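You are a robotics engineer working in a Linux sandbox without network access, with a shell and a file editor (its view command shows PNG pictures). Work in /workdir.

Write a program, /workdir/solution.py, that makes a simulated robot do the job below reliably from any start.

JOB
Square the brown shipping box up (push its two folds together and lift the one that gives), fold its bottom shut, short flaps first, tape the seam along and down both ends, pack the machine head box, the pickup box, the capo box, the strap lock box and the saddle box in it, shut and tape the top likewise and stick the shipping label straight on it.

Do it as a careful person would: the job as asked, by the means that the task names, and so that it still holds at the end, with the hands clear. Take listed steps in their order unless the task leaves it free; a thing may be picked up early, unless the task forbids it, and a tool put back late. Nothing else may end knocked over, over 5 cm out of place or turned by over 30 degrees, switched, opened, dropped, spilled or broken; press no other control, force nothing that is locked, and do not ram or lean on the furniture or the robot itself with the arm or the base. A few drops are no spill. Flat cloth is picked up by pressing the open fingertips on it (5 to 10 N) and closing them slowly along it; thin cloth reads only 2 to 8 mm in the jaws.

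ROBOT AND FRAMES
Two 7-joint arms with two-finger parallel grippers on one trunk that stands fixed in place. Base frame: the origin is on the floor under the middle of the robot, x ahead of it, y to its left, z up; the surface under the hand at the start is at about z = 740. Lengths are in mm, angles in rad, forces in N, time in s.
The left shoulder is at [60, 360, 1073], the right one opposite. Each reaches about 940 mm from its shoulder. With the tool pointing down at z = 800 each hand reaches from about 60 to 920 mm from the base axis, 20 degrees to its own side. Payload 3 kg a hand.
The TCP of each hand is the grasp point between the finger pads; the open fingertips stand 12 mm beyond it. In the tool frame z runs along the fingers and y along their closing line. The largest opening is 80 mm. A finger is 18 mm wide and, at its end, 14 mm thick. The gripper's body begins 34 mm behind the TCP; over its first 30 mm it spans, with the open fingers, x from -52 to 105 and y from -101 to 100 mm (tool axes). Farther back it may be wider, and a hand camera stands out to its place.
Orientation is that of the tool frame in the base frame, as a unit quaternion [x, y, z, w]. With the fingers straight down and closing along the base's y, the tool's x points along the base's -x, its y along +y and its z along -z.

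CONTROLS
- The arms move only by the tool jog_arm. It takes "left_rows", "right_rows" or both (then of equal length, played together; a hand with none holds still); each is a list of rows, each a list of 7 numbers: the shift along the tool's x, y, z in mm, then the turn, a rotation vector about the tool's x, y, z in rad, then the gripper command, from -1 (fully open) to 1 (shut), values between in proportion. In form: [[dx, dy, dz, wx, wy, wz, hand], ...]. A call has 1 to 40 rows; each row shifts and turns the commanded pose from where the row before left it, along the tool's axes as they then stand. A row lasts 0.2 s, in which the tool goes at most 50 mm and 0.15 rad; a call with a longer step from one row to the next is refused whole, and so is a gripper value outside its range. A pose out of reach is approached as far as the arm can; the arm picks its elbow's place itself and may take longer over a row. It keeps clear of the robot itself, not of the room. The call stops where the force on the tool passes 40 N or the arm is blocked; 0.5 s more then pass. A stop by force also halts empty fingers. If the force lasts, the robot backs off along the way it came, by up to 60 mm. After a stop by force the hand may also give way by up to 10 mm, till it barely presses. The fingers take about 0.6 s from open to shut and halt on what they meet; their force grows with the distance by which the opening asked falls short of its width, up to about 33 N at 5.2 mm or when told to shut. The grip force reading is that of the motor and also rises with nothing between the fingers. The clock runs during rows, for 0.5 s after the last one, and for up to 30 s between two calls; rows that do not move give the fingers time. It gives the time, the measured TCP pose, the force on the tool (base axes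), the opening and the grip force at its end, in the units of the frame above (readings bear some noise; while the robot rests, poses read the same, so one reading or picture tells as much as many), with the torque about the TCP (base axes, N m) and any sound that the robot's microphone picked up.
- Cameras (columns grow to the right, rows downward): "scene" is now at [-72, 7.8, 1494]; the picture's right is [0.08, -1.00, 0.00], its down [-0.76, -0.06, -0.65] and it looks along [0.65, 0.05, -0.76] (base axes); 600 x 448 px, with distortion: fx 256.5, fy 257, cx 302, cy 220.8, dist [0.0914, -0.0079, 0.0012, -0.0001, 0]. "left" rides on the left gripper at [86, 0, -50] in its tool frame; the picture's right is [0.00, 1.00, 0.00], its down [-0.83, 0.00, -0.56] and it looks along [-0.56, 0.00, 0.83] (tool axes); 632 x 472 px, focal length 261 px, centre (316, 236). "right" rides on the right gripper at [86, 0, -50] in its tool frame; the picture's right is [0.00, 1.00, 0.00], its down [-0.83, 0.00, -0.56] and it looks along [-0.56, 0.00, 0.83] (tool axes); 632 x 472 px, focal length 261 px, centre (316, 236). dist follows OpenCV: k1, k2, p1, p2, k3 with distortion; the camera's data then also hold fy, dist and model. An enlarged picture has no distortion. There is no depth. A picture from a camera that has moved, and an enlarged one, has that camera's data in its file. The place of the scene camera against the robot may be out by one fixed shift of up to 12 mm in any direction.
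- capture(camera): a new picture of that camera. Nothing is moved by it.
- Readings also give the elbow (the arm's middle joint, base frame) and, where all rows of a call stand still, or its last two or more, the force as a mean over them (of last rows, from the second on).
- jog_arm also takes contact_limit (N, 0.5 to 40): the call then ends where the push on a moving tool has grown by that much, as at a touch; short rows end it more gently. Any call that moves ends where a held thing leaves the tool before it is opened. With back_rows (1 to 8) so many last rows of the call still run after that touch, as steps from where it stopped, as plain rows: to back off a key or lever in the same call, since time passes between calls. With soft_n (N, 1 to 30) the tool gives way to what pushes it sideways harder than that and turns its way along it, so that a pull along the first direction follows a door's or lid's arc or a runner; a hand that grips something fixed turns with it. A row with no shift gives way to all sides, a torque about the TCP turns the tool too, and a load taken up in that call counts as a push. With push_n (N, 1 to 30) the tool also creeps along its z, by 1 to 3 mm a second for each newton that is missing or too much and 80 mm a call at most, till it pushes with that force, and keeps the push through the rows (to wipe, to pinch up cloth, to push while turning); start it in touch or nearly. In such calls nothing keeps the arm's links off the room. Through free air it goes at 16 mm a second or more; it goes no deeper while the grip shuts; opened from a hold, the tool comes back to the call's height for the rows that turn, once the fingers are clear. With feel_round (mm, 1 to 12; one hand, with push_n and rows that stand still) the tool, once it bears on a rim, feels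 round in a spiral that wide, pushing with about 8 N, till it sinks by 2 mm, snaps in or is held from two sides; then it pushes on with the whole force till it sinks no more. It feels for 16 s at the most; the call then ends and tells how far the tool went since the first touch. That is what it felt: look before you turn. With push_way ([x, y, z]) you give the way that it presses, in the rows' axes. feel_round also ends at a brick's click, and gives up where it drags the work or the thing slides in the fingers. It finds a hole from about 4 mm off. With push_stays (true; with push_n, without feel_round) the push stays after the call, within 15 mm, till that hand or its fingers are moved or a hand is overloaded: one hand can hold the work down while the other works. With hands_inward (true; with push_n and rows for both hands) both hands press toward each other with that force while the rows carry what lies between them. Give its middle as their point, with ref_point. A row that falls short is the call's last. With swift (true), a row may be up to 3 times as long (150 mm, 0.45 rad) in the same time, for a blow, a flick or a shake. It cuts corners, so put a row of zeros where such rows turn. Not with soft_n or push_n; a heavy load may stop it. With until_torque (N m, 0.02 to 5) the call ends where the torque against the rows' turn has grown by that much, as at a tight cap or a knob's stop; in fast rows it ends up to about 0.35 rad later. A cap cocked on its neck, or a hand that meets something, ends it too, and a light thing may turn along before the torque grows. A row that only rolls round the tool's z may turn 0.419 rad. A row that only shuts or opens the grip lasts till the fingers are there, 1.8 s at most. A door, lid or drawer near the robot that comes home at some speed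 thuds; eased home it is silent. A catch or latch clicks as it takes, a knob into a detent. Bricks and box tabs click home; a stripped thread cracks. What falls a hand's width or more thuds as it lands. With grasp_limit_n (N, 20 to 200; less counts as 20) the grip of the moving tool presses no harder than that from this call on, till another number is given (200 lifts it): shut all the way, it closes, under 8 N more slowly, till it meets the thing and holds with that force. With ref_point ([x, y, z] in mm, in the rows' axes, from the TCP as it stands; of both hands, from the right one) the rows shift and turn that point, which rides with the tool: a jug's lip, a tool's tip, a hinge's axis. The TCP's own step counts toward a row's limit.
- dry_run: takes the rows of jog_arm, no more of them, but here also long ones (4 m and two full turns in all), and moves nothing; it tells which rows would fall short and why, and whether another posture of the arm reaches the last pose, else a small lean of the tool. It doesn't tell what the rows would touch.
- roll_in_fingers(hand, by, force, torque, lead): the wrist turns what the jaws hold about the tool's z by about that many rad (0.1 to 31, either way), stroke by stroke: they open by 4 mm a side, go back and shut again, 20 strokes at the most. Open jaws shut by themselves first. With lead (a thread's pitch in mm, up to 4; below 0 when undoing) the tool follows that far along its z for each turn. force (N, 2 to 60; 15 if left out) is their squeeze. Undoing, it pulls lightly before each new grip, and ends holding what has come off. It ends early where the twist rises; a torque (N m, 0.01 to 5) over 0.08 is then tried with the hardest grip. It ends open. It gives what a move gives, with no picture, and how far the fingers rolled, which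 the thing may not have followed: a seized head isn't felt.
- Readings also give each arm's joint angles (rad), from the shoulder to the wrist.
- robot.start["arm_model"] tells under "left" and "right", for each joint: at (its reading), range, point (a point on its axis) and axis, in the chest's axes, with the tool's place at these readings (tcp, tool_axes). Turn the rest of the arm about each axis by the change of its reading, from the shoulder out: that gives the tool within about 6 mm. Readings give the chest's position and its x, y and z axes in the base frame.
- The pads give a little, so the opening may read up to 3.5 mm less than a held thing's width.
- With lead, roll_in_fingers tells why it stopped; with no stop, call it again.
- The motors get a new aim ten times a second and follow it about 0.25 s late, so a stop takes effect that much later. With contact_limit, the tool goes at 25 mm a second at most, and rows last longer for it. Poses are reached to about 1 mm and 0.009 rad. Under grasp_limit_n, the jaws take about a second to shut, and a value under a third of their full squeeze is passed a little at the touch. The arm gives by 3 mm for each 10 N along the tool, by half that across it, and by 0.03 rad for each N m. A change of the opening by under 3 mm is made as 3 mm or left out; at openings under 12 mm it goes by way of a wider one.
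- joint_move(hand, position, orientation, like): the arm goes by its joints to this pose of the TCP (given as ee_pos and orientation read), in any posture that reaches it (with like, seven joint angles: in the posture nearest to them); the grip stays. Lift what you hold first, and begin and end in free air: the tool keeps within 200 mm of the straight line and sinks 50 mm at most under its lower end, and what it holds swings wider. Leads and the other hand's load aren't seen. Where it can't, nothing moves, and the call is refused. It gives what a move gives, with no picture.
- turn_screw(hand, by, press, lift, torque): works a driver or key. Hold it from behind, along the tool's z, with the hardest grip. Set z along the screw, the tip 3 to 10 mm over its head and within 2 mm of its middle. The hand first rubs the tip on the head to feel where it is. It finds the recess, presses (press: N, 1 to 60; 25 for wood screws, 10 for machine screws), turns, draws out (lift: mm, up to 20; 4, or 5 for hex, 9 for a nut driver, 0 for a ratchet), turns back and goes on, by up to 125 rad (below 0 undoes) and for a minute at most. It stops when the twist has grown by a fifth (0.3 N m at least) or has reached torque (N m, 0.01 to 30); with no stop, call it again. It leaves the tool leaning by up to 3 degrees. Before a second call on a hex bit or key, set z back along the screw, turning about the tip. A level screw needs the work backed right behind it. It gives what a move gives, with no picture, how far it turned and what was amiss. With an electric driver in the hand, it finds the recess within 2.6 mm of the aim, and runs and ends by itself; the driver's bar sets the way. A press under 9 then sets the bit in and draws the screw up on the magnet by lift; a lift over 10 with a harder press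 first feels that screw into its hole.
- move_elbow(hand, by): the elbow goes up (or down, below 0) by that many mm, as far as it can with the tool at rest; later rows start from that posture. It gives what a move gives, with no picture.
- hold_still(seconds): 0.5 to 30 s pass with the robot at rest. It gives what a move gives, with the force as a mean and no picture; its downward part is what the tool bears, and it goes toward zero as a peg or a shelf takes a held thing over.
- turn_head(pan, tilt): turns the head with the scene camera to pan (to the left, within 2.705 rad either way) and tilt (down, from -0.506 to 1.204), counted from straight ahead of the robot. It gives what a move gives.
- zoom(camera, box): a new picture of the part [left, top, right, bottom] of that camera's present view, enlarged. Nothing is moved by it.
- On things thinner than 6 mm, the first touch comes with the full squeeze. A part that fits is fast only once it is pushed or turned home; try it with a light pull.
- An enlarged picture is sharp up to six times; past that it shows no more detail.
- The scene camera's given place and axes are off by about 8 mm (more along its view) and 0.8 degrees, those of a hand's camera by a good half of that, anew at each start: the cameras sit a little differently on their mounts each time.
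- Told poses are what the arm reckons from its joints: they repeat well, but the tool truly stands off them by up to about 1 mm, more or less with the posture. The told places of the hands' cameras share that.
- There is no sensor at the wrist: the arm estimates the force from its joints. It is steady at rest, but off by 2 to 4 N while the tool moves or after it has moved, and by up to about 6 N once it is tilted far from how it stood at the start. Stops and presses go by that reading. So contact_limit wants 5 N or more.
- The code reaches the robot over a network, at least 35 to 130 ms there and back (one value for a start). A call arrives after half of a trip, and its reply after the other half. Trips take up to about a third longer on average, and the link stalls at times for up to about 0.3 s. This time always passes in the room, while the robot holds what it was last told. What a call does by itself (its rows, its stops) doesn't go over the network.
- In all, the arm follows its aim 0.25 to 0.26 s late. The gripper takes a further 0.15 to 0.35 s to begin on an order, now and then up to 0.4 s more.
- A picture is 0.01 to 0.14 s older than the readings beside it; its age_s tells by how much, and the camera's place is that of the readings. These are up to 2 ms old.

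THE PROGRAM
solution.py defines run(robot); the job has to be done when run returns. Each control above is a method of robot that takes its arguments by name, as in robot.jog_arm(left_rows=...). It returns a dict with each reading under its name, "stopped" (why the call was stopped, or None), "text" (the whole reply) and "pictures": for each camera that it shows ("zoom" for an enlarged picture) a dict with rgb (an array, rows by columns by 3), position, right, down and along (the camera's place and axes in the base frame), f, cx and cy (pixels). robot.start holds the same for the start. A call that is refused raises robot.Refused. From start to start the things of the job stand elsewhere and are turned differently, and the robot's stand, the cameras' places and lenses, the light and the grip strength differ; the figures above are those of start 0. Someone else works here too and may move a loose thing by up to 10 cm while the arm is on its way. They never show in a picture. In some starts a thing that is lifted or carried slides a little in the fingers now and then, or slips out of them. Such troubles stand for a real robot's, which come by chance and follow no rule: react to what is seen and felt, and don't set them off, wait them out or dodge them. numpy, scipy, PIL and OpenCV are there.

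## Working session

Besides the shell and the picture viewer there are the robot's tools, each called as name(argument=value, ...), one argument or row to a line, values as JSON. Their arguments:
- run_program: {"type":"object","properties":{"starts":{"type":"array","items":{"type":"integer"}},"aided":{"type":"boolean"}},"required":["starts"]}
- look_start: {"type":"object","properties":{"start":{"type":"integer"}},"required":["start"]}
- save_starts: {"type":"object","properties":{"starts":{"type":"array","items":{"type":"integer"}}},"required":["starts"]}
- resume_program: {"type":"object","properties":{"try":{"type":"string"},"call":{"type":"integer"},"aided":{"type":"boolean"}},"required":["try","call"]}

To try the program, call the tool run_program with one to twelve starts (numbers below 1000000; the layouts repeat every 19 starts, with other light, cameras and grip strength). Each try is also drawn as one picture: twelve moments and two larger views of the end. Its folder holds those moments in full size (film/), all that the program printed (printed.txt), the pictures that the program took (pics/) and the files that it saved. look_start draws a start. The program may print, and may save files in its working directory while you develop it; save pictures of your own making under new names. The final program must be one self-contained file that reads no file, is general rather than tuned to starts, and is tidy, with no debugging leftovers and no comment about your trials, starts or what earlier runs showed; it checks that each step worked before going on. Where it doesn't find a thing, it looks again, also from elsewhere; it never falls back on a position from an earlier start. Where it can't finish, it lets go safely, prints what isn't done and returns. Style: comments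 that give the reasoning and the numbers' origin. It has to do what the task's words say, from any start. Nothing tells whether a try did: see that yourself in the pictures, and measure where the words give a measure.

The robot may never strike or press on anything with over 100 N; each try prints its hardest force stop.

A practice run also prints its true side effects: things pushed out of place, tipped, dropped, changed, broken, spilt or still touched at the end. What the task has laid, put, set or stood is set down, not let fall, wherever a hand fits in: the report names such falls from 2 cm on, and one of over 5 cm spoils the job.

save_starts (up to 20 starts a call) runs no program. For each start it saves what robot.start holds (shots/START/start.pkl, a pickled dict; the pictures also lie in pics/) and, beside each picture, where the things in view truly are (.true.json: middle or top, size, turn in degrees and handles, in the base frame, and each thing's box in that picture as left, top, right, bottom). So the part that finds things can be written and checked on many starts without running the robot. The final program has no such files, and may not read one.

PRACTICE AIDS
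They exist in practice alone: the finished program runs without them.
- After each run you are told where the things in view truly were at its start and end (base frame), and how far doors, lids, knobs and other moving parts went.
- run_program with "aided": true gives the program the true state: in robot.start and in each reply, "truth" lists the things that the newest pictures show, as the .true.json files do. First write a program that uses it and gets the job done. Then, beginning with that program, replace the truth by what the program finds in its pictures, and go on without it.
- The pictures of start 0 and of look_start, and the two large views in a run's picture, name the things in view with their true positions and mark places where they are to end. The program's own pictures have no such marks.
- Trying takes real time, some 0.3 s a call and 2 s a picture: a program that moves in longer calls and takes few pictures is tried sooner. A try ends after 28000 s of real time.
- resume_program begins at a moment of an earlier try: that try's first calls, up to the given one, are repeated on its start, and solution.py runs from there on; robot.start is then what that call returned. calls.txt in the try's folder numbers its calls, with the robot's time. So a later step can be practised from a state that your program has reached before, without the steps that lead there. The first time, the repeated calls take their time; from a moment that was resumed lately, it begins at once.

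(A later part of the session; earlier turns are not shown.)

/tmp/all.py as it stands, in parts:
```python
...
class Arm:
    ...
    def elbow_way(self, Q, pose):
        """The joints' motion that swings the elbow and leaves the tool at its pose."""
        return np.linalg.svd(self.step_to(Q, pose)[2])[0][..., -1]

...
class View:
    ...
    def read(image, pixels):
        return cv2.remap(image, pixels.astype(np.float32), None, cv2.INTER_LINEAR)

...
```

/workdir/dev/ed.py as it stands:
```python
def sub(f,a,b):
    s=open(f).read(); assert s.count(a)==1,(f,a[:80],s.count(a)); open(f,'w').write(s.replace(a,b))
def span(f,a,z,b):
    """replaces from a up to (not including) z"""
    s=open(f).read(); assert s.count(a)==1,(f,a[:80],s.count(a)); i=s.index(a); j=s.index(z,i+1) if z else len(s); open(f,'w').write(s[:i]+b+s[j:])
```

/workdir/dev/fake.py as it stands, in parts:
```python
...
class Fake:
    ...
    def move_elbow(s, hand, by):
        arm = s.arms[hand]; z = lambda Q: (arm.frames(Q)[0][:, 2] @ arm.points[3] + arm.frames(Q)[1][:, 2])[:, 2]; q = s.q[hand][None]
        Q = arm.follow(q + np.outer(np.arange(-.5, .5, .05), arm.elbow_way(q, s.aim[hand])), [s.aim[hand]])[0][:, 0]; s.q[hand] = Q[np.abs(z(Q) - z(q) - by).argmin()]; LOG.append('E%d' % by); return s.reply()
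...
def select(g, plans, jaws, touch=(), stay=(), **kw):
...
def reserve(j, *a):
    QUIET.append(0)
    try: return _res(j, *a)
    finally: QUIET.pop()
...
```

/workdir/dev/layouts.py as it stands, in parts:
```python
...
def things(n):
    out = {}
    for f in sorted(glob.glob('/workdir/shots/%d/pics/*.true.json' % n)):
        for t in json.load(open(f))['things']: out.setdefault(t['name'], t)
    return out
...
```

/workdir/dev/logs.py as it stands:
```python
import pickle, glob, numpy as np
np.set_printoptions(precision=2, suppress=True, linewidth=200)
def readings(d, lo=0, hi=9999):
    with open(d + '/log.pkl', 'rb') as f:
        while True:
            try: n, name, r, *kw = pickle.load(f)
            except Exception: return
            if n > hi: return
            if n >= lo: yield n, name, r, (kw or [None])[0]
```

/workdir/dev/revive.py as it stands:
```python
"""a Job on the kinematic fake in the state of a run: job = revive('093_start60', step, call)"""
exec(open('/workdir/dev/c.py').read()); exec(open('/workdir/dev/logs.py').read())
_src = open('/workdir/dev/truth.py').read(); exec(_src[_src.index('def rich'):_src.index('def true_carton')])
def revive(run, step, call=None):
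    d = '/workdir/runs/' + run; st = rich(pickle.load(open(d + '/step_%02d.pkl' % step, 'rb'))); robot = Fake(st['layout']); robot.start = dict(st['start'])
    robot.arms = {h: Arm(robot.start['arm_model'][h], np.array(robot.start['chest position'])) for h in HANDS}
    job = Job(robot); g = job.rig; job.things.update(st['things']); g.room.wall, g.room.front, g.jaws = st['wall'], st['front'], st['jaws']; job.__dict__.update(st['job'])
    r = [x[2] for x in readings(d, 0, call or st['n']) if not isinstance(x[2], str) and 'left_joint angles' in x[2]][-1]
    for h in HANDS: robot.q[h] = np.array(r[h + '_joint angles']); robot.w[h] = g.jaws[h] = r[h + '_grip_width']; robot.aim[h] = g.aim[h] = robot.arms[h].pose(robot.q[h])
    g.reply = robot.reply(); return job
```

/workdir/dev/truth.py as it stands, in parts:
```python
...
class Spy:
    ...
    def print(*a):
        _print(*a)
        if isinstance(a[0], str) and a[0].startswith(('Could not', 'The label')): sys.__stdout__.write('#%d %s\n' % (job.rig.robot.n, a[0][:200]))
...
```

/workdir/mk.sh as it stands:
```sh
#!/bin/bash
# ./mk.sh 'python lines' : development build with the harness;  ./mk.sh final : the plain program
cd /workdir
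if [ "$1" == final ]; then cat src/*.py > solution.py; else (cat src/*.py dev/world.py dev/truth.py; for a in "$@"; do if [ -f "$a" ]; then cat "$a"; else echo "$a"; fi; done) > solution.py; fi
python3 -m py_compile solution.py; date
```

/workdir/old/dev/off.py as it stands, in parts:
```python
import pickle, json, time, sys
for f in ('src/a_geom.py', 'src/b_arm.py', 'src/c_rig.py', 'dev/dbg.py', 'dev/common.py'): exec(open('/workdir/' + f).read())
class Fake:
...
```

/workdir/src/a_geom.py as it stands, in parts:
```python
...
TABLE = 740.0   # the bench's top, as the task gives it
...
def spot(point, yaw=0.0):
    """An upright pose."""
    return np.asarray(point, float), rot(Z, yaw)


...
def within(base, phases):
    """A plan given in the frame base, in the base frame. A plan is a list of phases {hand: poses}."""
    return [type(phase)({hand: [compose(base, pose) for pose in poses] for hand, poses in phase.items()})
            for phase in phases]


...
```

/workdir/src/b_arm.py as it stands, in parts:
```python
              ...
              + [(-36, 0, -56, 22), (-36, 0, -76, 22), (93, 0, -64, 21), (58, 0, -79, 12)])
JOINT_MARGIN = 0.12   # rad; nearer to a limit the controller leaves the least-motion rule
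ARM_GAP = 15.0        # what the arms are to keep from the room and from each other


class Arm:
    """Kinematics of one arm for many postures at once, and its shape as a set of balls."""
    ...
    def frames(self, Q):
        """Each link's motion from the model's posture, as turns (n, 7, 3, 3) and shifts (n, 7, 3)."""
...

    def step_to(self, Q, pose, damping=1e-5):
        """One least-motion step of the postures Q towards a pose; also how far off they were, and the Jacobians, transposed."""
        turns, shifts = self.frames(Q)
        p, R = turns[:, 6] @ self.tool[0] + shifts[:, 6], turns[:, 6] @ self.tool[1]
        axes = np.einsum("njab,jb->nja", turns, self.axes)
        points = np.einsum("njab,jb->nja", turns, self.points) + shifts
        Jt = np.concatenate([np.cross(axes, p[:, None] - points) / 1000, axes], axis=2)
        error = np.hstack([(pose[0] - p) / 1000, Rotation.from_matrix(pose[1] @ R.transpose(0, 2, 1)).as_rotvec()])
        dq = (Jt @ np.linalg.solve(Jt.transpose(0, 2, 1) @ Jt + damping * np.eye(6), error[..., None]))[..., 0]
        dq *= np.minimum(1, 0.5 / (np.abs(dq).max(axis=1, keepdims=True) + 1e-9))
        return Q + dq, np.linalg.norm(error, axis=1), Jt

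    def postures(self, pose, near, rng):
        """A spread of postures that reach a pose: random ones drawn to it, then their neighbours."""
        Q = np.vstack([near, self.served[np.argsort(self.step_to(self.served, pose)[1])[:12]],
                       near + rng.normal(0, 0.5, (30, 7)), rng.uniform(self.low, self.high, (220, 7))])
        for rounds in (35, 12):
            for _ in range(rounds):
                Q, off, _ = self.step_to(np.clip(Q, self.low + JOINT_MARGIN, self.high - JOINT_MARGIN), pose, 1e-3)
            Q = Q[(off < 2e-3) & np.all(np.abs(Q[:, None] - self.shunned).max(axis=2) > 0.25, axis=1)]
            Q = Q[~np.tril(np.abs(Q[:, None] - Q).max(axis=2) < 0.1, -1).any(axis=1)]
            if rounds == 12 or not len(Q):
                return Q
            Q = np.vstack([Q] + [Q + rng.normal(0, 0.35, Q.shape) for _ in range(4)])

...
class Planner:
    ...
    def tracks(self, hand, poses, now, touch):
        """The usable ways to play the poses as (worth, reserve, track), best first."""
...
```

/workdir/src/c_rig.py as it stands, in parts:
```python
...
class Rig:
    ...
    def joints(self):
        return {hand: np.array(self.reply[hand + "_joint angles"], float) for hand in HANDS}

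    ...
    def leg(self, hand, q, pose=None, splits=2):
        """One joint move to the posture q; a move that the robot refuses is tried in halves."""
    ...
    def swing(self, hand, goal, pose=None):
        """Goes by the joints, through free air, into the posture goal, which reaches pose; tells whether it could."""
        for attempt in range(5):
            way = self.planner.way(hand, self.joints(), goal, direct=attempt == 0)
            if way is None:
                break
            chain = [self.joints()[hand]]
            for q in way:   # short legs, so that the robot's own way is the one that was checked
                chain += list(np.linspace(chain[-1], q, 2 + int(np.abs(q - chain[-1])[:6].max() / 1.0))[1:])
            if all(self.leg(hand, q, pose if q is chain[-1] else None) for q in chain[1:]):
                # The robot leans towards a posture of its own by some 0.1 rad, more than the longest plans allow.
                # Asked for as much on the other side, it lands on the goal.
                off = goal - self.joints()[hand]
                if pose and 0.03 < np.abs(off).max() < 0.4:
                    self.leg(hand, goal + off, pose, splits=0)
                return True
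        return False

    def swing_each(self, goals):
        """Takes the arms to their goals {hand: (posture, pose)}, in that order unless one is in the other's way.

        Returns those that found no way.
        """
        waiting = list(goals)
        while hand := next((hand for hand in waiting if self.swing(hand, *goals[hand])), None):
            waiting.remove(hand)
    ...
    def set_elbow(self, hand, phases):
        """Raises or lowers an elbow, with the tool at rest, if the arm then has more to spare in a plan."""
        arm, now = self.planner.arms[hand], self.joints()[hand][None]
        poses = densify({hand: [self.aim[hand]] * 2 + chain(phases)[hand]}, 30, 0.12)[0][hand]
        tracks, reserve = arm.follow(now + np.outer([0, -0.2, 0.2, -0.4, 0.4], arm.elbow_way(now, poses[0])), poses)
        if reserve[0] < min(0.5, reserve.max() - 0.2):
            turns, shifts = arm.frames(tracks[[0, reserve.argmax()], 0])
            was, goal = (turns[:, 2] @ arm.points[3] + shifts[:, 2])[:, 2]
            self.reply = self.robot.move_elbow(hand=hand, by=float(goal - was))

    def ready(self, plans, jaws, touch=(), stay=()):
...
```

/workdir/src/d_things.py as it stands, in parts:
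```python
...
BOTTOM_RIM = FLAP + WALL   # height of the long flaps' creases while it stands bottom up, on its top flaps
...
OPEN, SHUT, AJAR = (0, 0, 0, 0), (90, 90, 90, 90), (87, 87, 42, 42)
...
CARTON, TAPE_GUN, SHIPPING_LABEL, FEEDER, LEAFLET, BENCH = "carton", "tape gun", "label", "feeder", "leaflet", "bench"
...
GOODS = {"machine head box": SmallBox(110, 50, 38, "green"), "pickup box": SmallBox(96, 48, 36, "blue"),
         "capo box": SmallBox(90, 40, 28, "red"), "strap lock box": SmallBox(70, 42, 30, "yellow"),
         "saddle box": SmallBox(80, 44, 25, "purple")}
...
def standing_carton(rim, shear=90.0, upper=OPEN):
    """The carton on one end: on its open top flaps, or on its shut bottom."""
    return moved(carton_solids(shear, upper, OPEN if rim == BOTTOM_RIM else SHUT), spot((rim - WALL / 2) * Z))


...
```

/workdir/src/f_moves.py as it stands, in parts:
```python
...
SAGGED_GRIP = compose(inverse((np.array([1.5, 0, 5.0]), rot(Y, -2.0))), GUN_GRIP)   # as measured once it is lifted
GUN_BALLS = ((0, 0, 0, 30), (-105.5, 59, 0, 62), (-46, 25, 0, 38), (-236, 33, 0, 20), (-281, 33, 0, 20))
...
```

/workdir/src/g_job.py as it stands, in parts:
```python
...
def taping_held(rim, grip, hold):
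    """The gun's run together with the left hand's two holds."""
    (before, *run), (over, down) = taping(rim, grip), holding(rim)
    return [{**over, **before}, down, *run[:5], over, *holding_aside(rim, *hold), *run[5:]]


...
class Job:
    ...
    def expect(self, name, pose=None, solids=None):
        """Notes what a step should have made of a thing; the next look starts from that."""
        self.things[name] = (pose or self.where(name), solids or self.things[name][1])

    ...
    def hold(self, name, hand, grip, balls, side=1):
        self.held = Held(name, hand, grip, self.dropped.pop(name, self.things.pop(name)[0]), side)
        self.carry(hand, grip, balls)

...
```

```bash
cd /workdir && cp -r src old/src_103 && PYTHONPATH=dev python3 - <<'E'
from ed import *
sub('src/b_arm.py','''JOINT_MARGIN = 0.12   # rad; nearer to a limit the controller leaves the least-motion rule
''','''JOINT_MARGIN = 0.12   # rad; nearer to a limit the controller leaves the least-motion rule
GOAL_MARGIN = JOINT_MARGIN + 0.08 * np.eye(7)[1]   # a joint move ends farther than that from the second joint's limits
''')
sub('src/b_arm.py','np.clip(Q, self.low + JOINT_MARGIN, self.high - JOINT_MARGIN), pose, 1e-3)','np.clip(Q, self.low + GOAL_MARGIN, self.high - GOAL_MARGIN), pose, 1e-3)')
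E
cat dev/c.py; cat > /tmp/a.py <<'E'
import sys; ARG=sys.argv[1]
exec(open('dev/revive.py').read())
import numpy as np, time
np.set_printoptions(precision=2, suppress=True, linewidth=200)
job = revive('103_start95', 6, 195); rig = job.rig
for g in GOODS: job.things.pop(g,None)
job.hold(TAPE_GUN,'right',SAGGED_GRIP,GUN_BALLS)
P=rig.planner
for yaw in eval(ARG):
  print('heading',yaw)
  for y in (60,45,30,15,0):
    row=[]
    for x in (491,515,539):
        pose=spot((x,y,TABLE),yaw); job.expect(CARTON,pose,standing_carton(BOTTOM_RIM,upper=SHUT))
        rs=[rig.select({0:within(pose,taping_held(BOTTOM_RIM,SAGGED_GRIP,h))},{'left':80,'right':22},[CARTON])[0] for h in ((0,40),(-40,40))]
        row.append('%5.2f %5.2f'%tuple(rs))
    print('  y',y,' | '.join(row),flush=True)
E
(python3 /tmp/a.py '(-42,-44)' > /tmp/o1.txt & python3 /tmp/a.py '(-46,-49)' > /tmp/o2.txt; wait; cat /tmp/o1.txt /tmp/o2.txt)
```

```text
import sys
sys.argv=['x']; __name__='m'
exec(open('/workdir/dev/fake.py').read())
def setup(n, rim, pose=None):
    robot = Fake(n); job = Job(robot); job.sight.survey()
    for k in GOODS: del job.things[k]
    job.things[CARTON] = (pose or spot((515, 45, TABLE), -46), standing_carton(rim)); return job
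heading -42
  y 60  0.26  0.38 | -9.00 -9.00 | -9.00 -9.00
  y 45  0.62  0.64 | -9.00 -9.00 |  0.02  0.02
  y 30 -9.00 -9.00 | -9.00 -9.00 | -9.00 -9.00
  y 15 -9.00 -9.00 | -9.00 -9.00 | -9.00 -9.00
  y 0 -9.00 -9.00 | -9.00 -9.00 | -9.00 -9.00
heading -44
  y 60 -0.39 -0.03 | -0.31  0.01 | -9.00 -9.00
  y 45  0.13  0.40 |  0.15  0.29 | -9.00 -9.00
  y 30  0.56  0.64 | -9.00 -9.00 | -9.00 -9.00
  y 15  0.34 -0.00 | -9.00 -9.00 | -9.00 -9.00
  y 0 -0.38 -0.38 | -9.00 -9.00 | -9.00 -9.00
heading -46
  y 60 -9.00 -9.00 | -9.00 -9.00 | -9.00 -0.42
  y 45 -0.33 -0.09 | -0.35 -0.00 | -0.25  0.04
  y 30  0.05  0.41 |  0.16  0.29 | -9.00 -9.00
  y 15  0.56  0.64 |  0.62  0.59 | -9.00 -9.00
  y 0  0.10  0.10 | -9.00 -9.00 | -9.00 -9.00
heading -49
  y 60 -9.00 -9.00 | -9.00 -9.00 | -9.00 -9.00
  y 45 -9.00 -9.00 | -9.00 -9.00 | -9.00 -9.00
  y 30 -9.00 -0.25 | -9.00 -0.24 | -0.48 -0.20
  y 15 -0.18  0.16 | -0.07  0.17 |  0.21  0.26
  y 0  0.34  0.50 |  0.48  0.41 |  0.62  0.64
```

```bash
cd /workdir && cp old/src_103/b_arm.py src/b_arm.py && PYTHONPATH=dev python3 - <<'E'
from ed import *
sub('src/b_arm.py','''    def step_to(self, Q''','''    def elbow(self, q):
        turns, shifts = self.frames(q[None])
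        return turns[0, 2] @ self.points[3] + shifts[0, 2]

    def step_to(self, Q''')
sub('src/c_rig.py','''                # The robot leans towards a posture of its own by some 0.1 rad, more than the longest plans allow.
                # Asked for as much on the other side, it lands on the goal.
                off = goal - self.joints()[hand]
                if pose and 0.03 < np.abs(off).max() < 0.4:
                    self.leg(hand, goal + off, pose, splits=0)
                return True
        return False
''','''                # The robot leans towards a posture of its own by some 0.1 rad, more than the longest plans allow.
                off = goal - self.joints()[hand]
                if pose and 0.03 < np.abs(off).max() < 0.4:
                    if abs(goal[1]) > 1.45:   # no joint move ends within 0.2 of that joint's limit
                        self.level_elbow(hand, goal)
                    else:   # asked for as much on the other side, it lands on the goal
                        self.leg(hand, goal + off, pose, splits=0)
                return True
        return False

    def level_elbow(self, hand, goal):
        """With the tool at rest, takes an elbow to the height that it has in the posture goal."""
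        arm = self.planner.arms[hand]
        self.reply = self.robot.move_elbow(hand=hand, by=float((arm.elbow(goal) - arm.elbow(self.joints()[hand]))[2]))
''')
sub('src/c_rig.py','''            turns, shifts = arm.frames(tracks[[0, reserve.argmax()], 0])
            was, goal = (turns[:, 2] @ arm.points[3] + shifts[:, 2])[:, 2]
            self.reply = self.robot.move_elbow(hand=hand, by=float(goal - was))
''','''            self.level_elbow(hand, tracks[reserve.argmax(), 0])
''')
E
grep -n "move_elbow" -A12 dev/fake.py | head -30; grep -n "posture off" -B8 -A3 dev/truth.py | head -40; ./mk.sh 'UNTIL=6' 'FROM=((103,95),6)'; (python3 /tmp/a.py '(-40,-42)' > /tmp/o1.txt & python3 /tmp/a.py '(-44,-46)' > /tmp/o2.txt; wait; cat /tmp/o1.txt /tmp/o2.txt)
```

```text
29:    def move_elbow(s, hand, by):
30-        arm = s.arms[hand]; z = lambda Q: (arm.frames(Q)[0][:, 2] @ arm.points[3] + arm.frames(Q)[1][:, 2])[:, 2]; q = s.q[hand][None]
31-        Q = arm.follow(q + np.outer(np.arange(-.5, .5, .05), arm.elbow_way(q, s.aim[hand])), [s.aim[hand]])[0][:, 0]; s.q[hand] = Q[np.abs(z(Q) - z(q) - by).argmin()]; LOG.append('E%d' % by); return s.reply()
32-    def hold_still(s, seconds): s.clock += seconds; return s.reply()
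33-def _take(g, widths, squeeze=200):
34-    g.robot.inhand.update(widths); g.grip({h: 0 for h in widths}); return True
35-def _press(g, hand, way, force, most):
36-    gone = most - 10; g.move({hand: [shifted(g.aim[hand], gone * way)]}); g.robot.clock += 5; return gone
37-Rig.take, Rig.press = _take, _press
38-def _look(s, name, shape=None, guesses=((),), **kw):
39-    if shape: s.things[name] = (s.things[name][0], shape(*guesses[0]))
40-    return Model(name, s.things[name][0], None, guesses[0])
41-Sight.survey = lambda s: (fill_room(s.rig.room, s.rig.robot.n), s.rig.park()); Sight.look = _look; Sight.held = lambda s, name, hand, solids, grip: grip
41-            for t in r.get('truth', []): TRUTH[t['name']] = t
42-            if 'left_joint angles' in r:
43-                s.last = r
44-                extra = [l for l in r['text'].split('\n') if l and not (l.split(':')[0] in r and l.startswith(('left', 'right', 'clock', 'chest', 'head', 'stops so far', 'hardest press')))]
45-                if extra: print('   NOTE #%d' % s.n, name, [e[:200] for e in extra])
46-                if name == 'move_elbow': print('   elbow #%d' % s.n, kw, r[kw['hand'] + '_joint angles'], r[kw['hand'] + '_elbow'], r[kw['hand'] + '_contact_force'])
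47-                if name == 'joint_move':
48-                    d = np.abs(np.array(r[kw['hand'] + '_joint angles']) - kw['like']).max()
49:                    if d > 0.1: print('   posture off by %.2f' % d)
50-            return r
51-        return call
52-def plain(x):
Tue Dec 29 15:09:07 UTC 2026
heading -40
  y 60 -0.00 -0.00 | -0.00 -0.00 |  0.43  0.43
  y 45 -0.00 -0.00 |  0.15  0.15 |  0.30  0.30
  y 30 -0.00 -0.00 |  0.34  0.34 |  0.18  0.18
  y 15 -9.00 -9.00 | -9.00 -9.00 |  0.06  0.06
  y 0  0.10  0.10 | -9.00 -9.00 | -0.00 -0.00
heading -42
  y 60  0.24  0.30 |  0.21  0.21 | -0.00 -0.00
  y 45  0.34  0.33 |  0.07  0.07 |  0.15  0.15
  y 30  0.18  0.18 | -0.00 -0.00 |  0.34  0.34
  y 15  0.02  0.02 | -9.00 -9.00 |  0.33  0.33
  y 0 -9.00 -9.00 | -9.00 -9.00 |  0.19  0.19
heading -44
  y 60 -0.38 -0.02 | -0.19 -0.16 | -0.13 -0.15
  y 45 -0.00  0.00 |  0.07  0.23 |  0.16  0.14
  y 30 -0.00 -0.01 |  0.29  0.29 |  0.02  0.02
  y 15 -0.00 -0.00 |  0.12  0.12 | -0.00 -0.00
  y 0 -0.00 -0.00 | -0.00 -0.00 |  0.22  0.22
heading -46
  y 60 -9.00 -0.47 | -9.00 -9.00 | -9.00 -0.38
  y 45 -0.50 -0.04 | -0.32  0.02 | -0.19  0.07
  y 30  0.09  0.37 |  0.22  0.21 |  0.36  0.36
  y 15  0.62  0.64 |  0.52  0.52 |  0.20  0.20
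  y 0  0.25  0.25 |  0.33  0.33 |  0.04  0.04
```

resume_program(
  try="runs/103_start95",
  call=169,
  aided=true,
)

```text
start 95: the program ran to its end; ended at 407 s after 77 calls; force stops 0; side effects: none; picture: runs/104_start95/film.png
truly, at the start (base frame, mm): brown shipping box middle [506.0, 141.0, 742.0], turned -83.0 degrees; machine head box middle [596.0, 389.0, 759.0], turned 7.0 degrees; brown shipping box inside top [462.0, 136.0, 829.0], turned -83.0 degrees; pickup box middle [367.0, 341.0, 758.0], turned -40.0 degrees; capo box middle [478.0, 414.0, 754.0], turned -96.0 degrees; strap lock box middle [774.0, 234.0, 755.0], turned -43.0 degrees; saddle box middle [742.0, 114.0, 752.0], turned -127.0 degrees; shipping label middle [761.0, -362.0, 815.0], turned -118.0 degrees; brown shipping box back top flap middle [621.0, -18.0, 752.0], turned to 0.0 degrees (shut 90.0, open 0.0); brown shipping box back wall middle [527.0, -29.0, 752.0], turned to 178.0 degrees (shut 90.0, open 0.0); red tape gun middle [565.0, -212.0, 769.0], turned -1.0 degrees; brown shipping box front top flap middle [600.0, 153.0, 742.0], turned to 0.0 degrees (shut 90.0, open 0.0); brown shipping box back bottom flap middle [434.0, -41.0, 752.0], turned to 0.0 degrees (shut 90.0, open 0.0); brown shipping box left top flap middle [592.0, 181.0, 749.0], turned to 0.0 degrees (shut 90.0, open 0.0); brown shipping box left wall middle [503.0, 170.0, 749.0], turned to 2.0 degrees (shut 90.0, open 0.0); brown shipping box left bottom flap middle [413.0, 159.0, 749.0], turned to 0.0 degrees (shut 90.0, open 0.0)
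truly, at the end (base frame, mm): brown shipping box middle [462.0, -22.0, 877.0], turned -42.0 degrees; machine head box middle [596.0, 389.0, 759.0], turned 7.0 degrees; brown shipping box inside top [521.0, 43.0, 922.0], turned -42.0 degrees; pickup box middle [367.0, 341.0, 758.0], turned -40.0 degrees; capo box middle [478.0, 414.0, 754.0], turned -96.0 degrees; strap lock box middle [774.0, 234.0, 755.0], turned -43.0 degrees; saddle box middle [742.0, 114.0, 752.0], turned -127.0 degrees; shipping label middle [761.0, -362.0, 815.0], turned -118.0 degrees; red tape gun middle [568.0, -247.0, 769.0], turned -2.0 degrees; brown shipping box right wall middle [608.0, -35.0, 877.0], turned to 89.8 degrees (shut 90.0, open 0.0); brown shipping box right top flap middle [608.0, -34.0, 787.0], turned to 0.8 degrees (shut 90.0, open 0.0); brown shipping box front bottom flap middle [491.0, 10.0, 928.0], turned to 90.2 degrees (shut 90.0, open 0.0); brown shipping box front top flap middle [463.0, -22.0, 783.0], turned to 0.9 degrees (shut 90.0, open 0.0); label feeder middle [784.0, -374.0, 777.0], turned -118.0 degrees; brown shipping box back bottom flap middle [551.0, 76.0, 928.0], turned to 90.3 degrees (shut 90.0, open 0.0); brown shipping box left bottom flap middle [466.0, 92.0, 924.0], turned to 90.0 degrees (shut 90.0, open 0.0)
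truly, parts that move: brown shipping box back top flap turns from 90 (shut) to 0 (open) degrees: 0 at the start, -0.3 to 1.5 on the way, 1.2 at the end; brown shipping box back wall turns from 90 (shut) to 0 (open) degrees: 178 at the start, 80.7 to 178 on the way, 90.2 at the end; brown shipping box front top flap turns from 90 (shut) to 0 (open) degrees: 0 at the start, 0 to 2.2 on the way, 0.9 at the end; brown shipping box back bottom flap turns from 90 (shut) to 0 (open) degrees: 0 at the start, -8.1 to 90.3 on the way, 90.3 at the end; brown shipping box left top flap turns from 90 (shut) to 0 (open) degrees: 0 at the start, -1.2 to 0 on the way, -1.1 at the end; brown shipping box left wall turns from 90 (shut) to 0 (open) degrees: 2 at the start, 2 to 99.3 on the way, 89.8 at the end; brown shipping box left bottom flap turns from 90 (shut) to 0 (open) degrees: 0 at the start, 0 to 90.7 on the way, 90 at the end; brown shipping box front bottom flap turns from 90 (shut) to 0 (open) degrees: 0 at the start, -0.3 to 90.3 on the way, 90.2 at the end
```

```bash
cd /workdir; grep -n "elbow\|posture\|plan \|Could" runs/104_start95/trace.txt | cut -c1-200; cat > /tmp/a.py <<'E'
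import sys; ARG=sys.argv[1]
exec(open('dev/revive.py').read())
import numpy as np, time
np.set_printoptions(precision=2, suppress=True, linewidth=200)
job = revive('103_start95', 6, 195); rig = job.rig
for g in GOODS: job.things.pop(g,None)
job.hold(TAPE_GUN,'right',SAGGED_GRIP,GUN_BALLS)
P=rig.planner
_p=Arm.postures
def fine(self,pose,near,rng):
    Q=_p(self,pose,near,rng)
    if not len(Q): return Q
    w=self.elbow_way(Q,pose); Q=np.vstack([Q,Q+0.06*w,Q-0.06*w])
    for _ in range(2): Q=self.step_to(Q,pose)[0]
    return Q
Arm.postures=fine
rim=eval(ARG)
for yaw in (-41,-44,-47):
  print('heading',yaw)
  for y in (60,45,30,15):
    row=[]
    for x in (491,515,539):
        pose=spot((x,y,TABLE),yaw); job.expect(CARTON,pose,standing_carton(rim,upper=SHUT))
        rs=[rig.select({0:within(pose,taping_held(rim,SAGGED_GRIP,h))},{'left':80,'right':22},[CARTON])[0] for h in ((-40,40),)]
        row.append('%5.2f'%tuple(rs))
    print('  y',y,' | '.join(row),flush=True)
E
(python3 /tmp/a.py BOTTOM_RIM > /tmp/o1.txt & python3 /tmp/a.py TOP_RIM > /tmp/o2.txt; wait; paste /tmp/o1.txt /tmp/o2.txt)
```

```text
3:   plan () 1.5
10:   plan (0, 40) 0.4
11:   elbow #192 {'hand': 'right', 'by': -11.055034422301105} [-0.984, 1.525, 1.456, 1.925, -1.164, 0.265, 0.099] [303.1, -578.1, 1078.4] [-2.9, -0.3, -4.6]
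13:   plan (0, 55) 0.0
14:   elbow #202 {'hand': 'right', 'by': -13.316336878850962} [-0.995, 1.604, 1.497, 1.92, -1.288, 0.333, 0.168] [301.2, -580.0, 1056.9] [-0.3, 0.0, -4.4]
33:   plan (0, 55) 1.0
47:   plan 0 1.5
48:   posture off by 0.74
heading -41	heading -41
  y 60  0.25 |  0.15 |  0.35	  y 60  0.36 | -9.00 | -9.00
  y 45 -0.03 |  0.52 |  0.43	  y 45  0.24 | -9.00 | -9.00
  y 30  0.38 |  0.36 |  0.32	  y 30  0.04 | -9.00 | -9.00
  y 15 -0.01 |  0.19 |  0.19	  y 15 -9.00 | -9.00 | -9.00
heading -44	heading -44
  y 60 -0.07 | -0.48 |  0.02	  y 60  0.59 |  0.40 |  0.05
  y 45 -0.05 | -0.48 |  0.26	  y 45  0.28 |  0.50 | -9.00
  y 30  0.64 |  0.26 |  0.60	  y 30  0.64 |  0.30 | -9.00
  y 15  0.43 |  0.48 |  0.42	  y 15  0.37 |  0.09 | -9.00
heading -47	heading -47
  y 60 -9.00 | -9.00 | -0.46	  y 60 -0.38 |  0.14 |  0.58
  y 45 -0.46 | -0.36 | -0.37	  y 45  0.18 |  0.33 |  0.64
  y 30 -9.00 | -0.29 |  0.29	  y 30  0.43 |  0.64 |  0.52
  y 15 -9.00 |  0.30 |  0.33	  y 15  0.64 |  0.64 |  0.30
```

```bash
cd /workdir && cat > /tmp/b.py <<'E'
exec(open('dev/logs.py').read())
import numpy as np
np.set_printoptions(precision=3, suppress=True, linewidth=200)
for n,name,r,kw in readings('runs/104_start95',190,206):
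    if name in('joint_move','move_elbow'):
        h=kw['hand']
        print(n,name,h,np.array(kw.get('like',kw.get('by'))), 'got', (np.array(r[h+'_joint angles']),r[h+'_elbow']) if not isinstance(r,str) else r[:100], r['text'][:150].replace('\n',' ') if name=='move_elbow' else '')
    else: print(n,name)
E
python3 /tmp/b.py; sed -n 10,16p runs/104_start95/trace.txt | cut -c1-200
```

```text
190 jog_arm
191 joint_move right [-0.984  1.527  1.458  1.925 -1.177  0.268  0.109] got (array([-0.981,  1.487,  1.438,  1.932, -1.119,  0.237,  0.073]), [302.9, -577.0, 1089.0]) 
192 move_elbow right -11.055034422301105 got (array([-0.984,  1.525,  1.456,  1.925, -1.164,  0.265,  0.099]), [303.1, -578.1, 1078.4]) clock: 302.0 left_ee_pos: [293.4, 336.5, 1177.3] left_orientation: [0.001, 1.0, -0.001, 0.02] left_contact_force: [0.2, 0.2, -0.5] left_torque: [0.08,
193 joint_move left [-0.311 -0.993  0.625  2.592  0.709  1.213 -0.498] got (array([-0.264, -0.965,  0.597,  2.597,  0.672,  1.183, -0.468]), [-141.1, 257.1, 1309.0]) 
194 joint_move left [-0.719 -0.886  1.245  2.535  1.416  0.874 -1.092] got (array([-0.689, -0.82 ,  1.234,  2.539,  1.379,  0.81 , -1.082]), [-54.9, 165.0, 1307.9]) 
195 joint_move left [-0.749 -0.952  1.257  2.531  1.452  0.939 -1.101] got (array([-0.768, -1.004,  1.26 ,  2.532,  1.485,  0.981, -1.105]), [-66.8, 127.8, 1264.0]) 
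196 zoom
197 zoom
198 joint_move left [-0.714 -0.887  1.241  2.539  1.416  0.876 -1.096] got (array([-0.737, -0.937,  1.248,  2.539,  1.449,  0.925, -1.11 ]), [-65.0, 141.0, 1280.9]) 
199 joint_move left [-0.691 -0.836  1.234  2.539  1.382  0.827 -1.082] got (array([-0.709, -0.876,  1.239,  2.541,  1.414,  0.866, -1.101]), [-60.0, 154.0, 1296.1]) 
200 joint_move right [-0.918  1.492  1.369  1.852 -1.094  0.35  -0.002] got (array([-0.918,  1.494,  1.37 ,  1.852, -1.108,  0.351,  0.01 ]), [315.8, -561.9, 1080.9]) 
201 joint_move right [-0.994  1.608  1.499  1.92  -1.298  0.332  0.17 ] got (array([-0.991,  1.559,  1.473,  1.927, -1.232,  0.295,  0.145]), [302.2, -579.8, 1069.1]) 
202 move_elbow right -13.316336878850962 got (array([-0.995,  1.604,  1.497,  1.92 , -1.288,  0.333,  0.168]), [301.2, -580.0, 1056.9]) clock: 316.1 left_ee_pos: [473.2, 87.8, 1035.2] left_orientation: [0.348, 0.901, -0.093, 0.243] left_contact_force: [-1.8, -0.1, -0.1] left_torque: [0
203 zoom
204 zoom
205 zoom
206 zoom
   plan (0, 40) 0.4
   elbow #192 {'hand': 'right', 'by': -11.055034422301105} [-0.984, 1.525, 1.456, 1.925, -1.164, 0.265, 0.099] [303.1, -578.1, 1078.4] [-2.9, -0.3, -4.6]
   look #197 carton sl share 0.85 of 1620 moved [-1.3 -0.6] -0.2  ERR [ 0.7 -1.2] 0.1 BOX [461.0, -21.0, 877.0] y-42.0 t90 bbf:41.6 fbf:41.5 lbf:87.2 lw:89.4 rbf:87.2 rw:89.4 2s
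   plan (0, 55) 0.0
   elbow #202 {'hand': 'right', 'by': -13.316336878850962} [-0.995, 1.604, 1.497, 1.92, -1.288, 0.333, 0.168] [301.2, -580.0, 1056.9] [-0.3, 0.0, -4.4]
   look #204 carton sl share 0.78 of 1771 moved [-0.5  0.1] -0.1  ERR [ 1.2 -1.3] 0.1 BOX [461.0, -21.0, 877.0] y-42.0 t90 bbf:41.6 fbf:41.5 lbf:87.2 lw:89.4 rbf:87.2 rw:89.4 3s
   held #207 tape gun shift [-1.3  0.  -0.8] turn [ 0.   0.1 -0. ] ERR [-0.8 -0.7  0.4]
```

```bash
cd /workdir && awk '/== step 6/,0' runs/103_start96/trace.txt | cut -c1-220 | sed -n '20,80p'
```

```text
   NOTE #217 jog_arm ['heard: rip']
   335 #217 seated, near = opening("right"), a l F[-0.7  0.8 21.4] d[0.8 1.2 7.7] T0.08 w78.7 | r F[ 0.1 -4.6 -4.2] d[ 1.  -2.2  0. ] T-1.17 w22.4
   342 #218 go(4, 5)                           l F[-0.1  0.4 21. ] d[0.8 1.2 7.7] T0.06 w78.8 | r F[-1.3 -1.8 -3.2] d[-0.5 -0.1 -0.2] T-0.02 w22.0
   343 #219 carton = shifted(carton, (4 + TOP_ l F[-0.4  0.8 21. ] d[0.8 1.2 7.7] T0.06 w78.8 | r F[-1.5 -1.4 -2.1] d[-0.7 -0.1 -0.1] T0.04 w22.0
   344 #220 carton = shifted(carton, (4 + TOP_ l F[-0.3  0.7 20.9] d[0.8 1.2 7.7] T0.04 w78.8 | r F[-2.1 -1.2 -2. ] d[-0.8 -0.1  0.2] T-0.09 w22.0
   NOTE #221 jog_arm ['heard: rip']
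   345 #221 carton = shifted(carton, (4 + TOP_ l F[-0.2  0.9 20.7] d[0.8 1.2 7.7] T0.04 w78.8 | r F[-1.3 -1.4  4.8] d[-1.1  0.2  2.2] T-0.01 w22.0
   346 #222 carton = shifted(carton, (4 + TOP_ l F[-0.1  0.9 20.7] d[0.7 1.1 7.7] T0.06 w78.8 | r F[-1.6 -1.3  8.3] d[-1.3  0.2  3.7] T-0.04 w22.0
   NOTE #223 jog_arm ['heard: rip']
   348 #223 top = [go(5, 6) and "snap" not in  l F[-0.6  0.8 20.7] d[0.7 1.2 7.7] T0.06 w78.8 | r F[-0.6 -3.2  9. ] d[-1.4 -0.6  3.8] T-0.22 w22.0
   349 #224 move({"left": over["left"]}, step= l F[ 0.2  1.5 -0.4] d[-0.4  0.8  0.5] T-0.19 w79.9 | r F[-1.9 -4.  10.2] d[-1.1 -0.6  3.8] T-0.19 w22.0
   plan (-40, 40) -0.1
   NOTE #228 joint_move ['heard: rip']
   363 #229 move(down, step=15, last=GENTLY)   l F[-3.8  5.4 22.7] d[1.  1.1 8.9] T0.29 w79.9 | r F[-1.5 -1.3  7.2] d[-1.5 -0.1  3.8] T0.00 w22.0
   NOTE #230 jog_arm ['heard: rip, rip, rip, rip']
   370 #230 top.append(go(6, 10) and "snap" no l F[-3.3  5.3 22.7] d[1.5 1.5 8.9] T0.29 w79.9 | r F[-1. -2.  6.] d[-0.9 -0.4  1.4] T-0.77 w22.0
   NOTE #231 jog_arm ['heard: rip']
   377 #231 far = along_wall((7, 8, 9), X)     l F[ 0.4  4.  22.1] d[2.4 0.6 9.1] T0.24 w79.9 | r F[-8.1  2.5  0. ] d[-3.9  2.5 -0.5] T0.87 w22.1
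   NOTE #232 jog_arm ['heard: rip']
   379 #232 far = along_wall((7, 8, 9), X)     l F[ 0.9  3.3 21.9] d[2.6 0.4 9.1] T0.26 w79.9 | r F[-7.   1.2 -0.9] d[-3.6  2.1 -0.8] T0.76 w22.1
   NOTE #233 jog_arm ['heard: rip']
   380 #233 far = along_wall((7, 8, 9), X)     l F[ 1.1  3.  21.8] d[2.6 0.3 9.1] T0.26 w79.9 | r F[-6.4  1.6 -0.4] d[-3.8  1.9 -0.3] T0.68 w22.1
   NOTE #234 jog_arm ['heard: snap']
   387 #234 go(10, 4)                          l F[ 0.4  3.  22.1] d[2.5 0.2 9.1] T0.26 w79.9 | r F[-3.5  0.6 -2.1] d[-0.8 -0.4 -1.4] T0.42 w22.3
   389 #235 go(11, 8)                          l F[ 0.8  2.8 21.9] d[2.5 0.2 9.1] T0.26 w79.9 | r F[-1.4 -3.1 -2.4] d[ 0.   0.  -1.1] T0.33 w22.3
   390 #236 move(over)                         l F[ 0.9  2.  -0.3] d[-0.   0.2  0.1] T0.11 w79.9
   plan 0 0.1
   NOTE #243 joint_move ['heard: thud', 'stopped (right hand): the held thing left the tool; the commanded pose is now the measured one']
Could not tape its bottom: stopped (right hand): the held thing left the tool; the commanded pose is now the measured one.
   plan () 0.1
   posture off by 0.15
   434 #260 key = self.ready({key: within(befo r F[-0.8 -1.6  1.4] d[ 0.1 -0.   0. ] T-0.01 w50.3
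   look #263 tape gun UNSEEN ['scene', 'left', 'right']
   look #268 tape gun UNSEEN ['scene']
   look #269 tape gun UNSEEN ['scene']
   look #270 tape gun UNSEEN ['scene']
   plan (0, 25) 1.5
   look #274 tape gun UNSEEN ['left']
   look #275 tape gun UNSEEN ['left']
   look #276 tape gun UNSEEN ['left']
   plan (0, 25) 1.5
   posture off by 0.11
   look #283 tape gun UNSEEN ['right']
   look #284 tape gun UNSEEN ['right']
   look #285 tape gun UNSEEN ['right']
Could not tape its bottom: the tape gun is not to be seen.
   plan () 0.1
   posture off by 0.12
   look #303 tape gun UNSEEN ['scene', 'left', 'right']
   look #308 tape gun UNSEEN ['scene']
   look #309 tape gun UNSEEN ['scene']
   look #310 tape gun UNSEEN ['scene']
   plan (0, 25) 1.5
   look #314 tape gun UNSEEN ['left']
   look #315 tape gun UNSEEN ['left']
   look #316 tape gun UNSEEN ['left']
   plan (0, 25) 1.5
   posture off by 0.15
   look #323 tape gun UNSEEN ['right']
   look #324 tape gun UNSEEN ['right']
   look #325 tape gun UNSEEN ['right']
```

```bash
cd /workdir && cat > /tmp/b.py <<'E'
exec(open('dev/logs.py').read())
import numpy as np
np.set_printoptions(precision=2, suppress=True, linewidth=200)
for n,name,r,kw in readings('runs/103_start96',235,246):
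    if isinstance(r,str): print(n,name,r[:80]); continue
    print(n,name,kw.get('hand',''),r.get('clock'),r.get('right_ee_pos'),r.get('right_orientation'),r.get('right_grip_width'),r.get('right_joint angles'))
for n,name,r,kw in readings('runs/103_start96',0,400):
    if not isinstance(r,str):
        for t in r.get('truth',[]):
            if 'gun' in t['name'] and (n>240 or n<3): print(n,t)
E
python3 /tmp/b.py | cut -c1-250 | head -30; ls runs/103_start96 runs/103_start96/film; cat dev/looks.py
```

```text
235 jog_arm  388.9 [336.2, 245.0, 1045.1] [-0.462, 0.663, -0.072, 0.584] 22.3 [0.077, 0.675, 1.356, 2.15, -2.196, 1.269, 1.354]
236 jog_arm  389.9 [336.2, 245.1, 1045.0] [-0.462, 0.663, -0.072, 0.584] 22.3 [0.077, 0.675, 1.358, 2.15, -2.197, 1.269, 1.354]
237 joint_move left 393.2 [336.2, 245.2, 1044.9] [-0.462, 0.664, -0.072, 0.584] 22.3 [0.077, 0.674, 1.356, 2.15, -2.196, 1.269, 1.354]
238 joint_move left 395.1 [336.2, 245.2, 1044.9] [-0.462, 0.664, -0.072, 0.584] 22.3 [0.077, 0.674, 1.356, 2.15, -2.196, 1.269, 1.354]
239 joint_move right 399.1 [231.8, 208.0, 965.2] [0.664, -0.545, 0.076, -0.506] 22.1 [0.098, 0.52, 1.314, 2.358, -2.168, 0.984, 1.183]
240 joint_move right 400.7 [160.9, 136.6, 865.9] [0.861, -0.36, 0.182, -0.311] 22.1 [0.38, 0.407, 1.051, 2.468, -1.855, 0.792, 0.6]
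241 joint_move right 403.2 [90.3, 39.1, 862.9] [0.815, 0.381, 0.414, -0.143] 22.0 [0.195, 0.134, 1.449, 2.789, -1.988, 0.838, -0.569]
242 joint_move right 406.1 [657.8, -22.2, 1266.5] [0.651, -0.045, 0.748, -0.12] 22.0 [-0.272, 0.016, 0.873, 1.993, -2.377, 0.768, -0.471]
243 joint_move right 408.8 [396.3, -266.6, 895.7] [0.973, -0.043, 0.225, 0.012] 0.0 [-0.927, -0.297, 1.047, 2.747, -2.152, -0.176, -0.702]
244 hold_still  410.3 [396.4, -266.2, 895.8] [0.973, -0.043, 0.225, 0.012] 0.0 [-0.927, -0.297, 1.047, 2.747, -2.152, -0.176, -0.702]
245 joint_move right 412.1 [511.6, -437.2, 1069.4] [0.687, -0.509, 0.505, 0.123] 0.0 [-0.744, -0.548, 0.663, 2.712, -1.435, 0.426, -0.641]
246 joint_move right 414.6 [382.3, -555.2, 1184.9] [-0.241, 0.862, -0.434, -0.101] 0.0 [-0.621, -0.827, 0.333, 2.683, -0.731, 0.984, -0.557]
2 {'name': 'red tape gun', 'centre': [444.0, -215.0, 769.0], 'size': [307.0, 125.0, 58.0], 'yaw': -5.0, 'tilt': 0, 'foot_top_z': [740.0, 798.0], 'handles': [[349.0, -223.0, 769.0]]}
241 {'name': 'red tape gun', 'centre': [100.0, 79.0, 884.0], 'size': [307.0, 125.0, 58.0], 'yaw': 50.0, 'tilt': 28, 'foot_top_z': [782.0, 986.0], 'handles': [[60.0, 4.0, 842.0]]}
242 {'name': 'red tape gun', 'centre': [665.0, -14.0, 1311.0], 'size': [307.0, 125.0, 58.0], 'yaw': -33.0, 'tilt': 75, 'foot_top_z': [1145.0, 1477.0], 'handles': [[640.0, -13.0, 1219.0]]}
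243 {'name': 'red tape gun', 'centre': [378.0, -276.0, 768.0], 'size': [307.0, 125.0, 58.0], 'yaw': 37.0, 'tilt': 176, 'foot_top_z': [729.0, 806.0], 'handles': [[293.0, -318.0, 763.0]]}
244 {'name': 'red tape gun', 'centre': [377.0, -277.0, 767.0], 'size': [307.0, 125.0, 58.0], 'yaw': 37.0, 'tilt': 176, 'foot_top_z': [726.0, 808.0], 'handles': [[292.0, -319.0, 761.0]]}
245 {'name': 'red tape gun', 'centre': [377.0, -277.0, 767.0], 'size': [307.0, 125.0, 58.0], 'yaw': 37.0, 'tilt': 176, 'foot_top_z': [726.0, 808.0], 'handles': [[292.0, -319.0, 761.0]]}
257 {'name': 'red tape gun', 'centre': [377.0, -277.0, 767.0], 'size': [307.0, 125.0, 58.0], 'yaw': 37.0, 'tilt': 176, 'foot_top_z': [726.0, 808.0], 'handles': [[292.0, -319.0, 761.0]]}
258 {'name': 'red tape gun', 'centre': [377.0, -277.0, 767.0], 'size': [307.0, 125.0, 58.0], 'yaw': 37.0, 'tilt': 176, 'foot_top_z': [726.0, 808.0], 'handles': [[292.0, -319.0, 761.0]]}
259 {'name': 'red tape gun', 'centre': [377.0, -277.0, 767.0], 'size': [307.0, 125.0, 58.0], 'yaw': 37.0, 'tilt': 176, 'foot_top_z': [726.0, 808.0], 'handles': [[292.0, -319.0, 761.0]]}
260 {'name': 'red tape gun', 'centre': [377.0, -277.0, 767.0], 'size': [307.0, 125.0, 58.0], 'yaw': 37.0, 'tilt': 176, 'foot_top_z': [726.0, 808.0], 'handles': [[292.0, -319.0, 761.0]]}
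261 {'name': 'red tape gun', 'centre': [377.0, -277.0, 767.0], 'size': [307.0, 125.0, 58.0], 'yaw': 37.0, 'tilt': 176, 'foot_top_z': [726.0, 808.0], 'handles': [[292.0, -319.0, 761.0]]}
262 {'name': 'red tape gun', 'centre': [377.0, -277.0, 767.0], 'size': [307.0, 125.0, 58.0], 'yaw': 37.0, 'tilt': 176, 'foot_top_z': [726.0, 808.0], 'handles': [[292.0, -319.0, 761.0]]}
263 {'name': 'red tape gun', 'centre': [377.0, -277.0, 767.0], 'size': [307.0, 125.0, 58.0], 'yaw': 37.0, 'tilt': 176, 'foot_top_z': [726.0, 808.0], 'handles': [[292.0, -319.0, 761.0]]}
264 {'name': 'red tape gun', 'centre': [377.0, -277.0, 767.0], 'size': [307.0, 125.0, 58.0], 'yaw': 37.0, 'tilt': 176, 'foot_top_z': [726.0, 808.0], 'handles': [[292.0, -319.0, 761.0]]}
279 {'name': 'red tape gun', 'centre': [377.0, -277.0, 767.0], 'size': [307.0, 125.0, 58.0], 'yaw': 37.0, 'tilt': 176, 'foot_top_z': [726.0, 808.0], 'handles': [[292.0, -319.0, 761.0]]}
280 {'name': 'red tape gun', 'centre': [377.0, -277.0, 767.0], 'size': [307.0, 125.0, 58.0], 'yaw': 37.0, 'tilt': 176, 'foot_top_z': [726.0, 808.0], 'handles': [[292.0, -319.0, 761.0]]}
281 {'name': 'red tape gun', 'centre': [377.0, -277.0, 767.0], 'size': [307.0, 125.0, 58.0], 'yaw': 37.0, 'tilt': 176, 'foot_top_z': [726.0, 808.0], 'handles': [[292.0, -319.0, 761.0]]}
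284 {'name': 'red tape gun', 'centre': [377.0, -277.0, 767.0], 'size': [307.0, 125.0, 58.0], 'yaw': 37.0, 'tilt': 176, 'foot_top_z': [726.0, 808.0], 'handles': [[292.0, -319.0, 761.0]]}
runs/103_start96:
calls.txt
film
film.png
log.pkl
look_0006.pkl
look_0008.pkl
look_0010.pkl
look_0012.pkl
look_0014.pkl
look_0016.pkl
look_0018.pkl
look_0020.pkl
look_0022.pkl
look_0041.pkl
look_0050.pkl
look_0069.pkl
look_0077.pkl
look_0078.pkl
look_0094.pkl
look_0103.pkl
look_0104.pkl
look_0118.pkl
look_0127.pkl
look_0147.pkl
look_0153.pkl
look_0173.pkl
look_0191.pkl
look_0210.pkl
look_0213.pkl
look_0263.pkl
look_0268.pkl
look_0269.pkl
look_0270.pkl
look_0274.pkl
look_0275.pkl
look_0276.pkl
look_0283.pkl
look_0284.pkl
look_0285.pkl
look_0303.pkl
look_0308.pkl
look_0309.pkl
look_0310.pkl
look_0314.pkl
look_0315.pkl
look_0316.pkl
look_0323.pkl
look_0324.pkl
look_0325.pkl
look_0343.pkl
look_0348.pkl
look_0349.pkl
look_0350.pkl
look_0354.pkl
look_0355.pkl
look_0356.pkl
look_0363.pkl
look_0364.pkl
look_0365.pkl
pics
printed.txt
solution.py
step_00.pkl
step_01.pkl
step_02.pkl
step_03.pkl
step_04.pkl
step_05.pkl
step_06.pkl
trace.txt

runs/103_start96/film:
00_0s.png
01_28s.png
02_74s.png
03_113s.png
04_146s.png
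05_181s.png
06_216s.png
07_272s.png
08_342s.png
09_428s.png
10_511s.png
11_577s.png
"""looks.py run_start:call[:cams] ...: montage of the pictures recorded at those looks"""
import sys, glob, pickle, cv2, numpy as np
tiles = []
for a in sys.argv[1:]:
    run, c, *cams = a.split(':')
    d = pickle.load(open(glob.glob('/workdir/runs/%s/look_%04d.pkl' % (run.replace('_', '_start'), int(c)))[0], 'rb'))
    for v in d['views']:
        if cams and v['camera'][0] not in cams[0]: continue
        t = np.zeros((472, 632, 3), np.uint8); im = cv2.imdecode(np.frombuffer(v['rgb'], np.uint8), 1)[:, :, ::-1]; t[:im.shape[0], :im.shape[1]] = im[:472, :632]
        cv2.putText(t, a + v['camera'][0], (5, 20), 0, 0.6, (0, 0, 255), 2); tiles.append(t)
n = 3 if len(tiles) > 4 else min(2, len(tiles))
while len(tiles) % n: tiles.append(tiles[0] * 0)
cv2.imwrite('/tmp/m.png', np.vstack([np.hstack(tiles[i:i + n]) for i in range(0, len(tiles), n)]))
```

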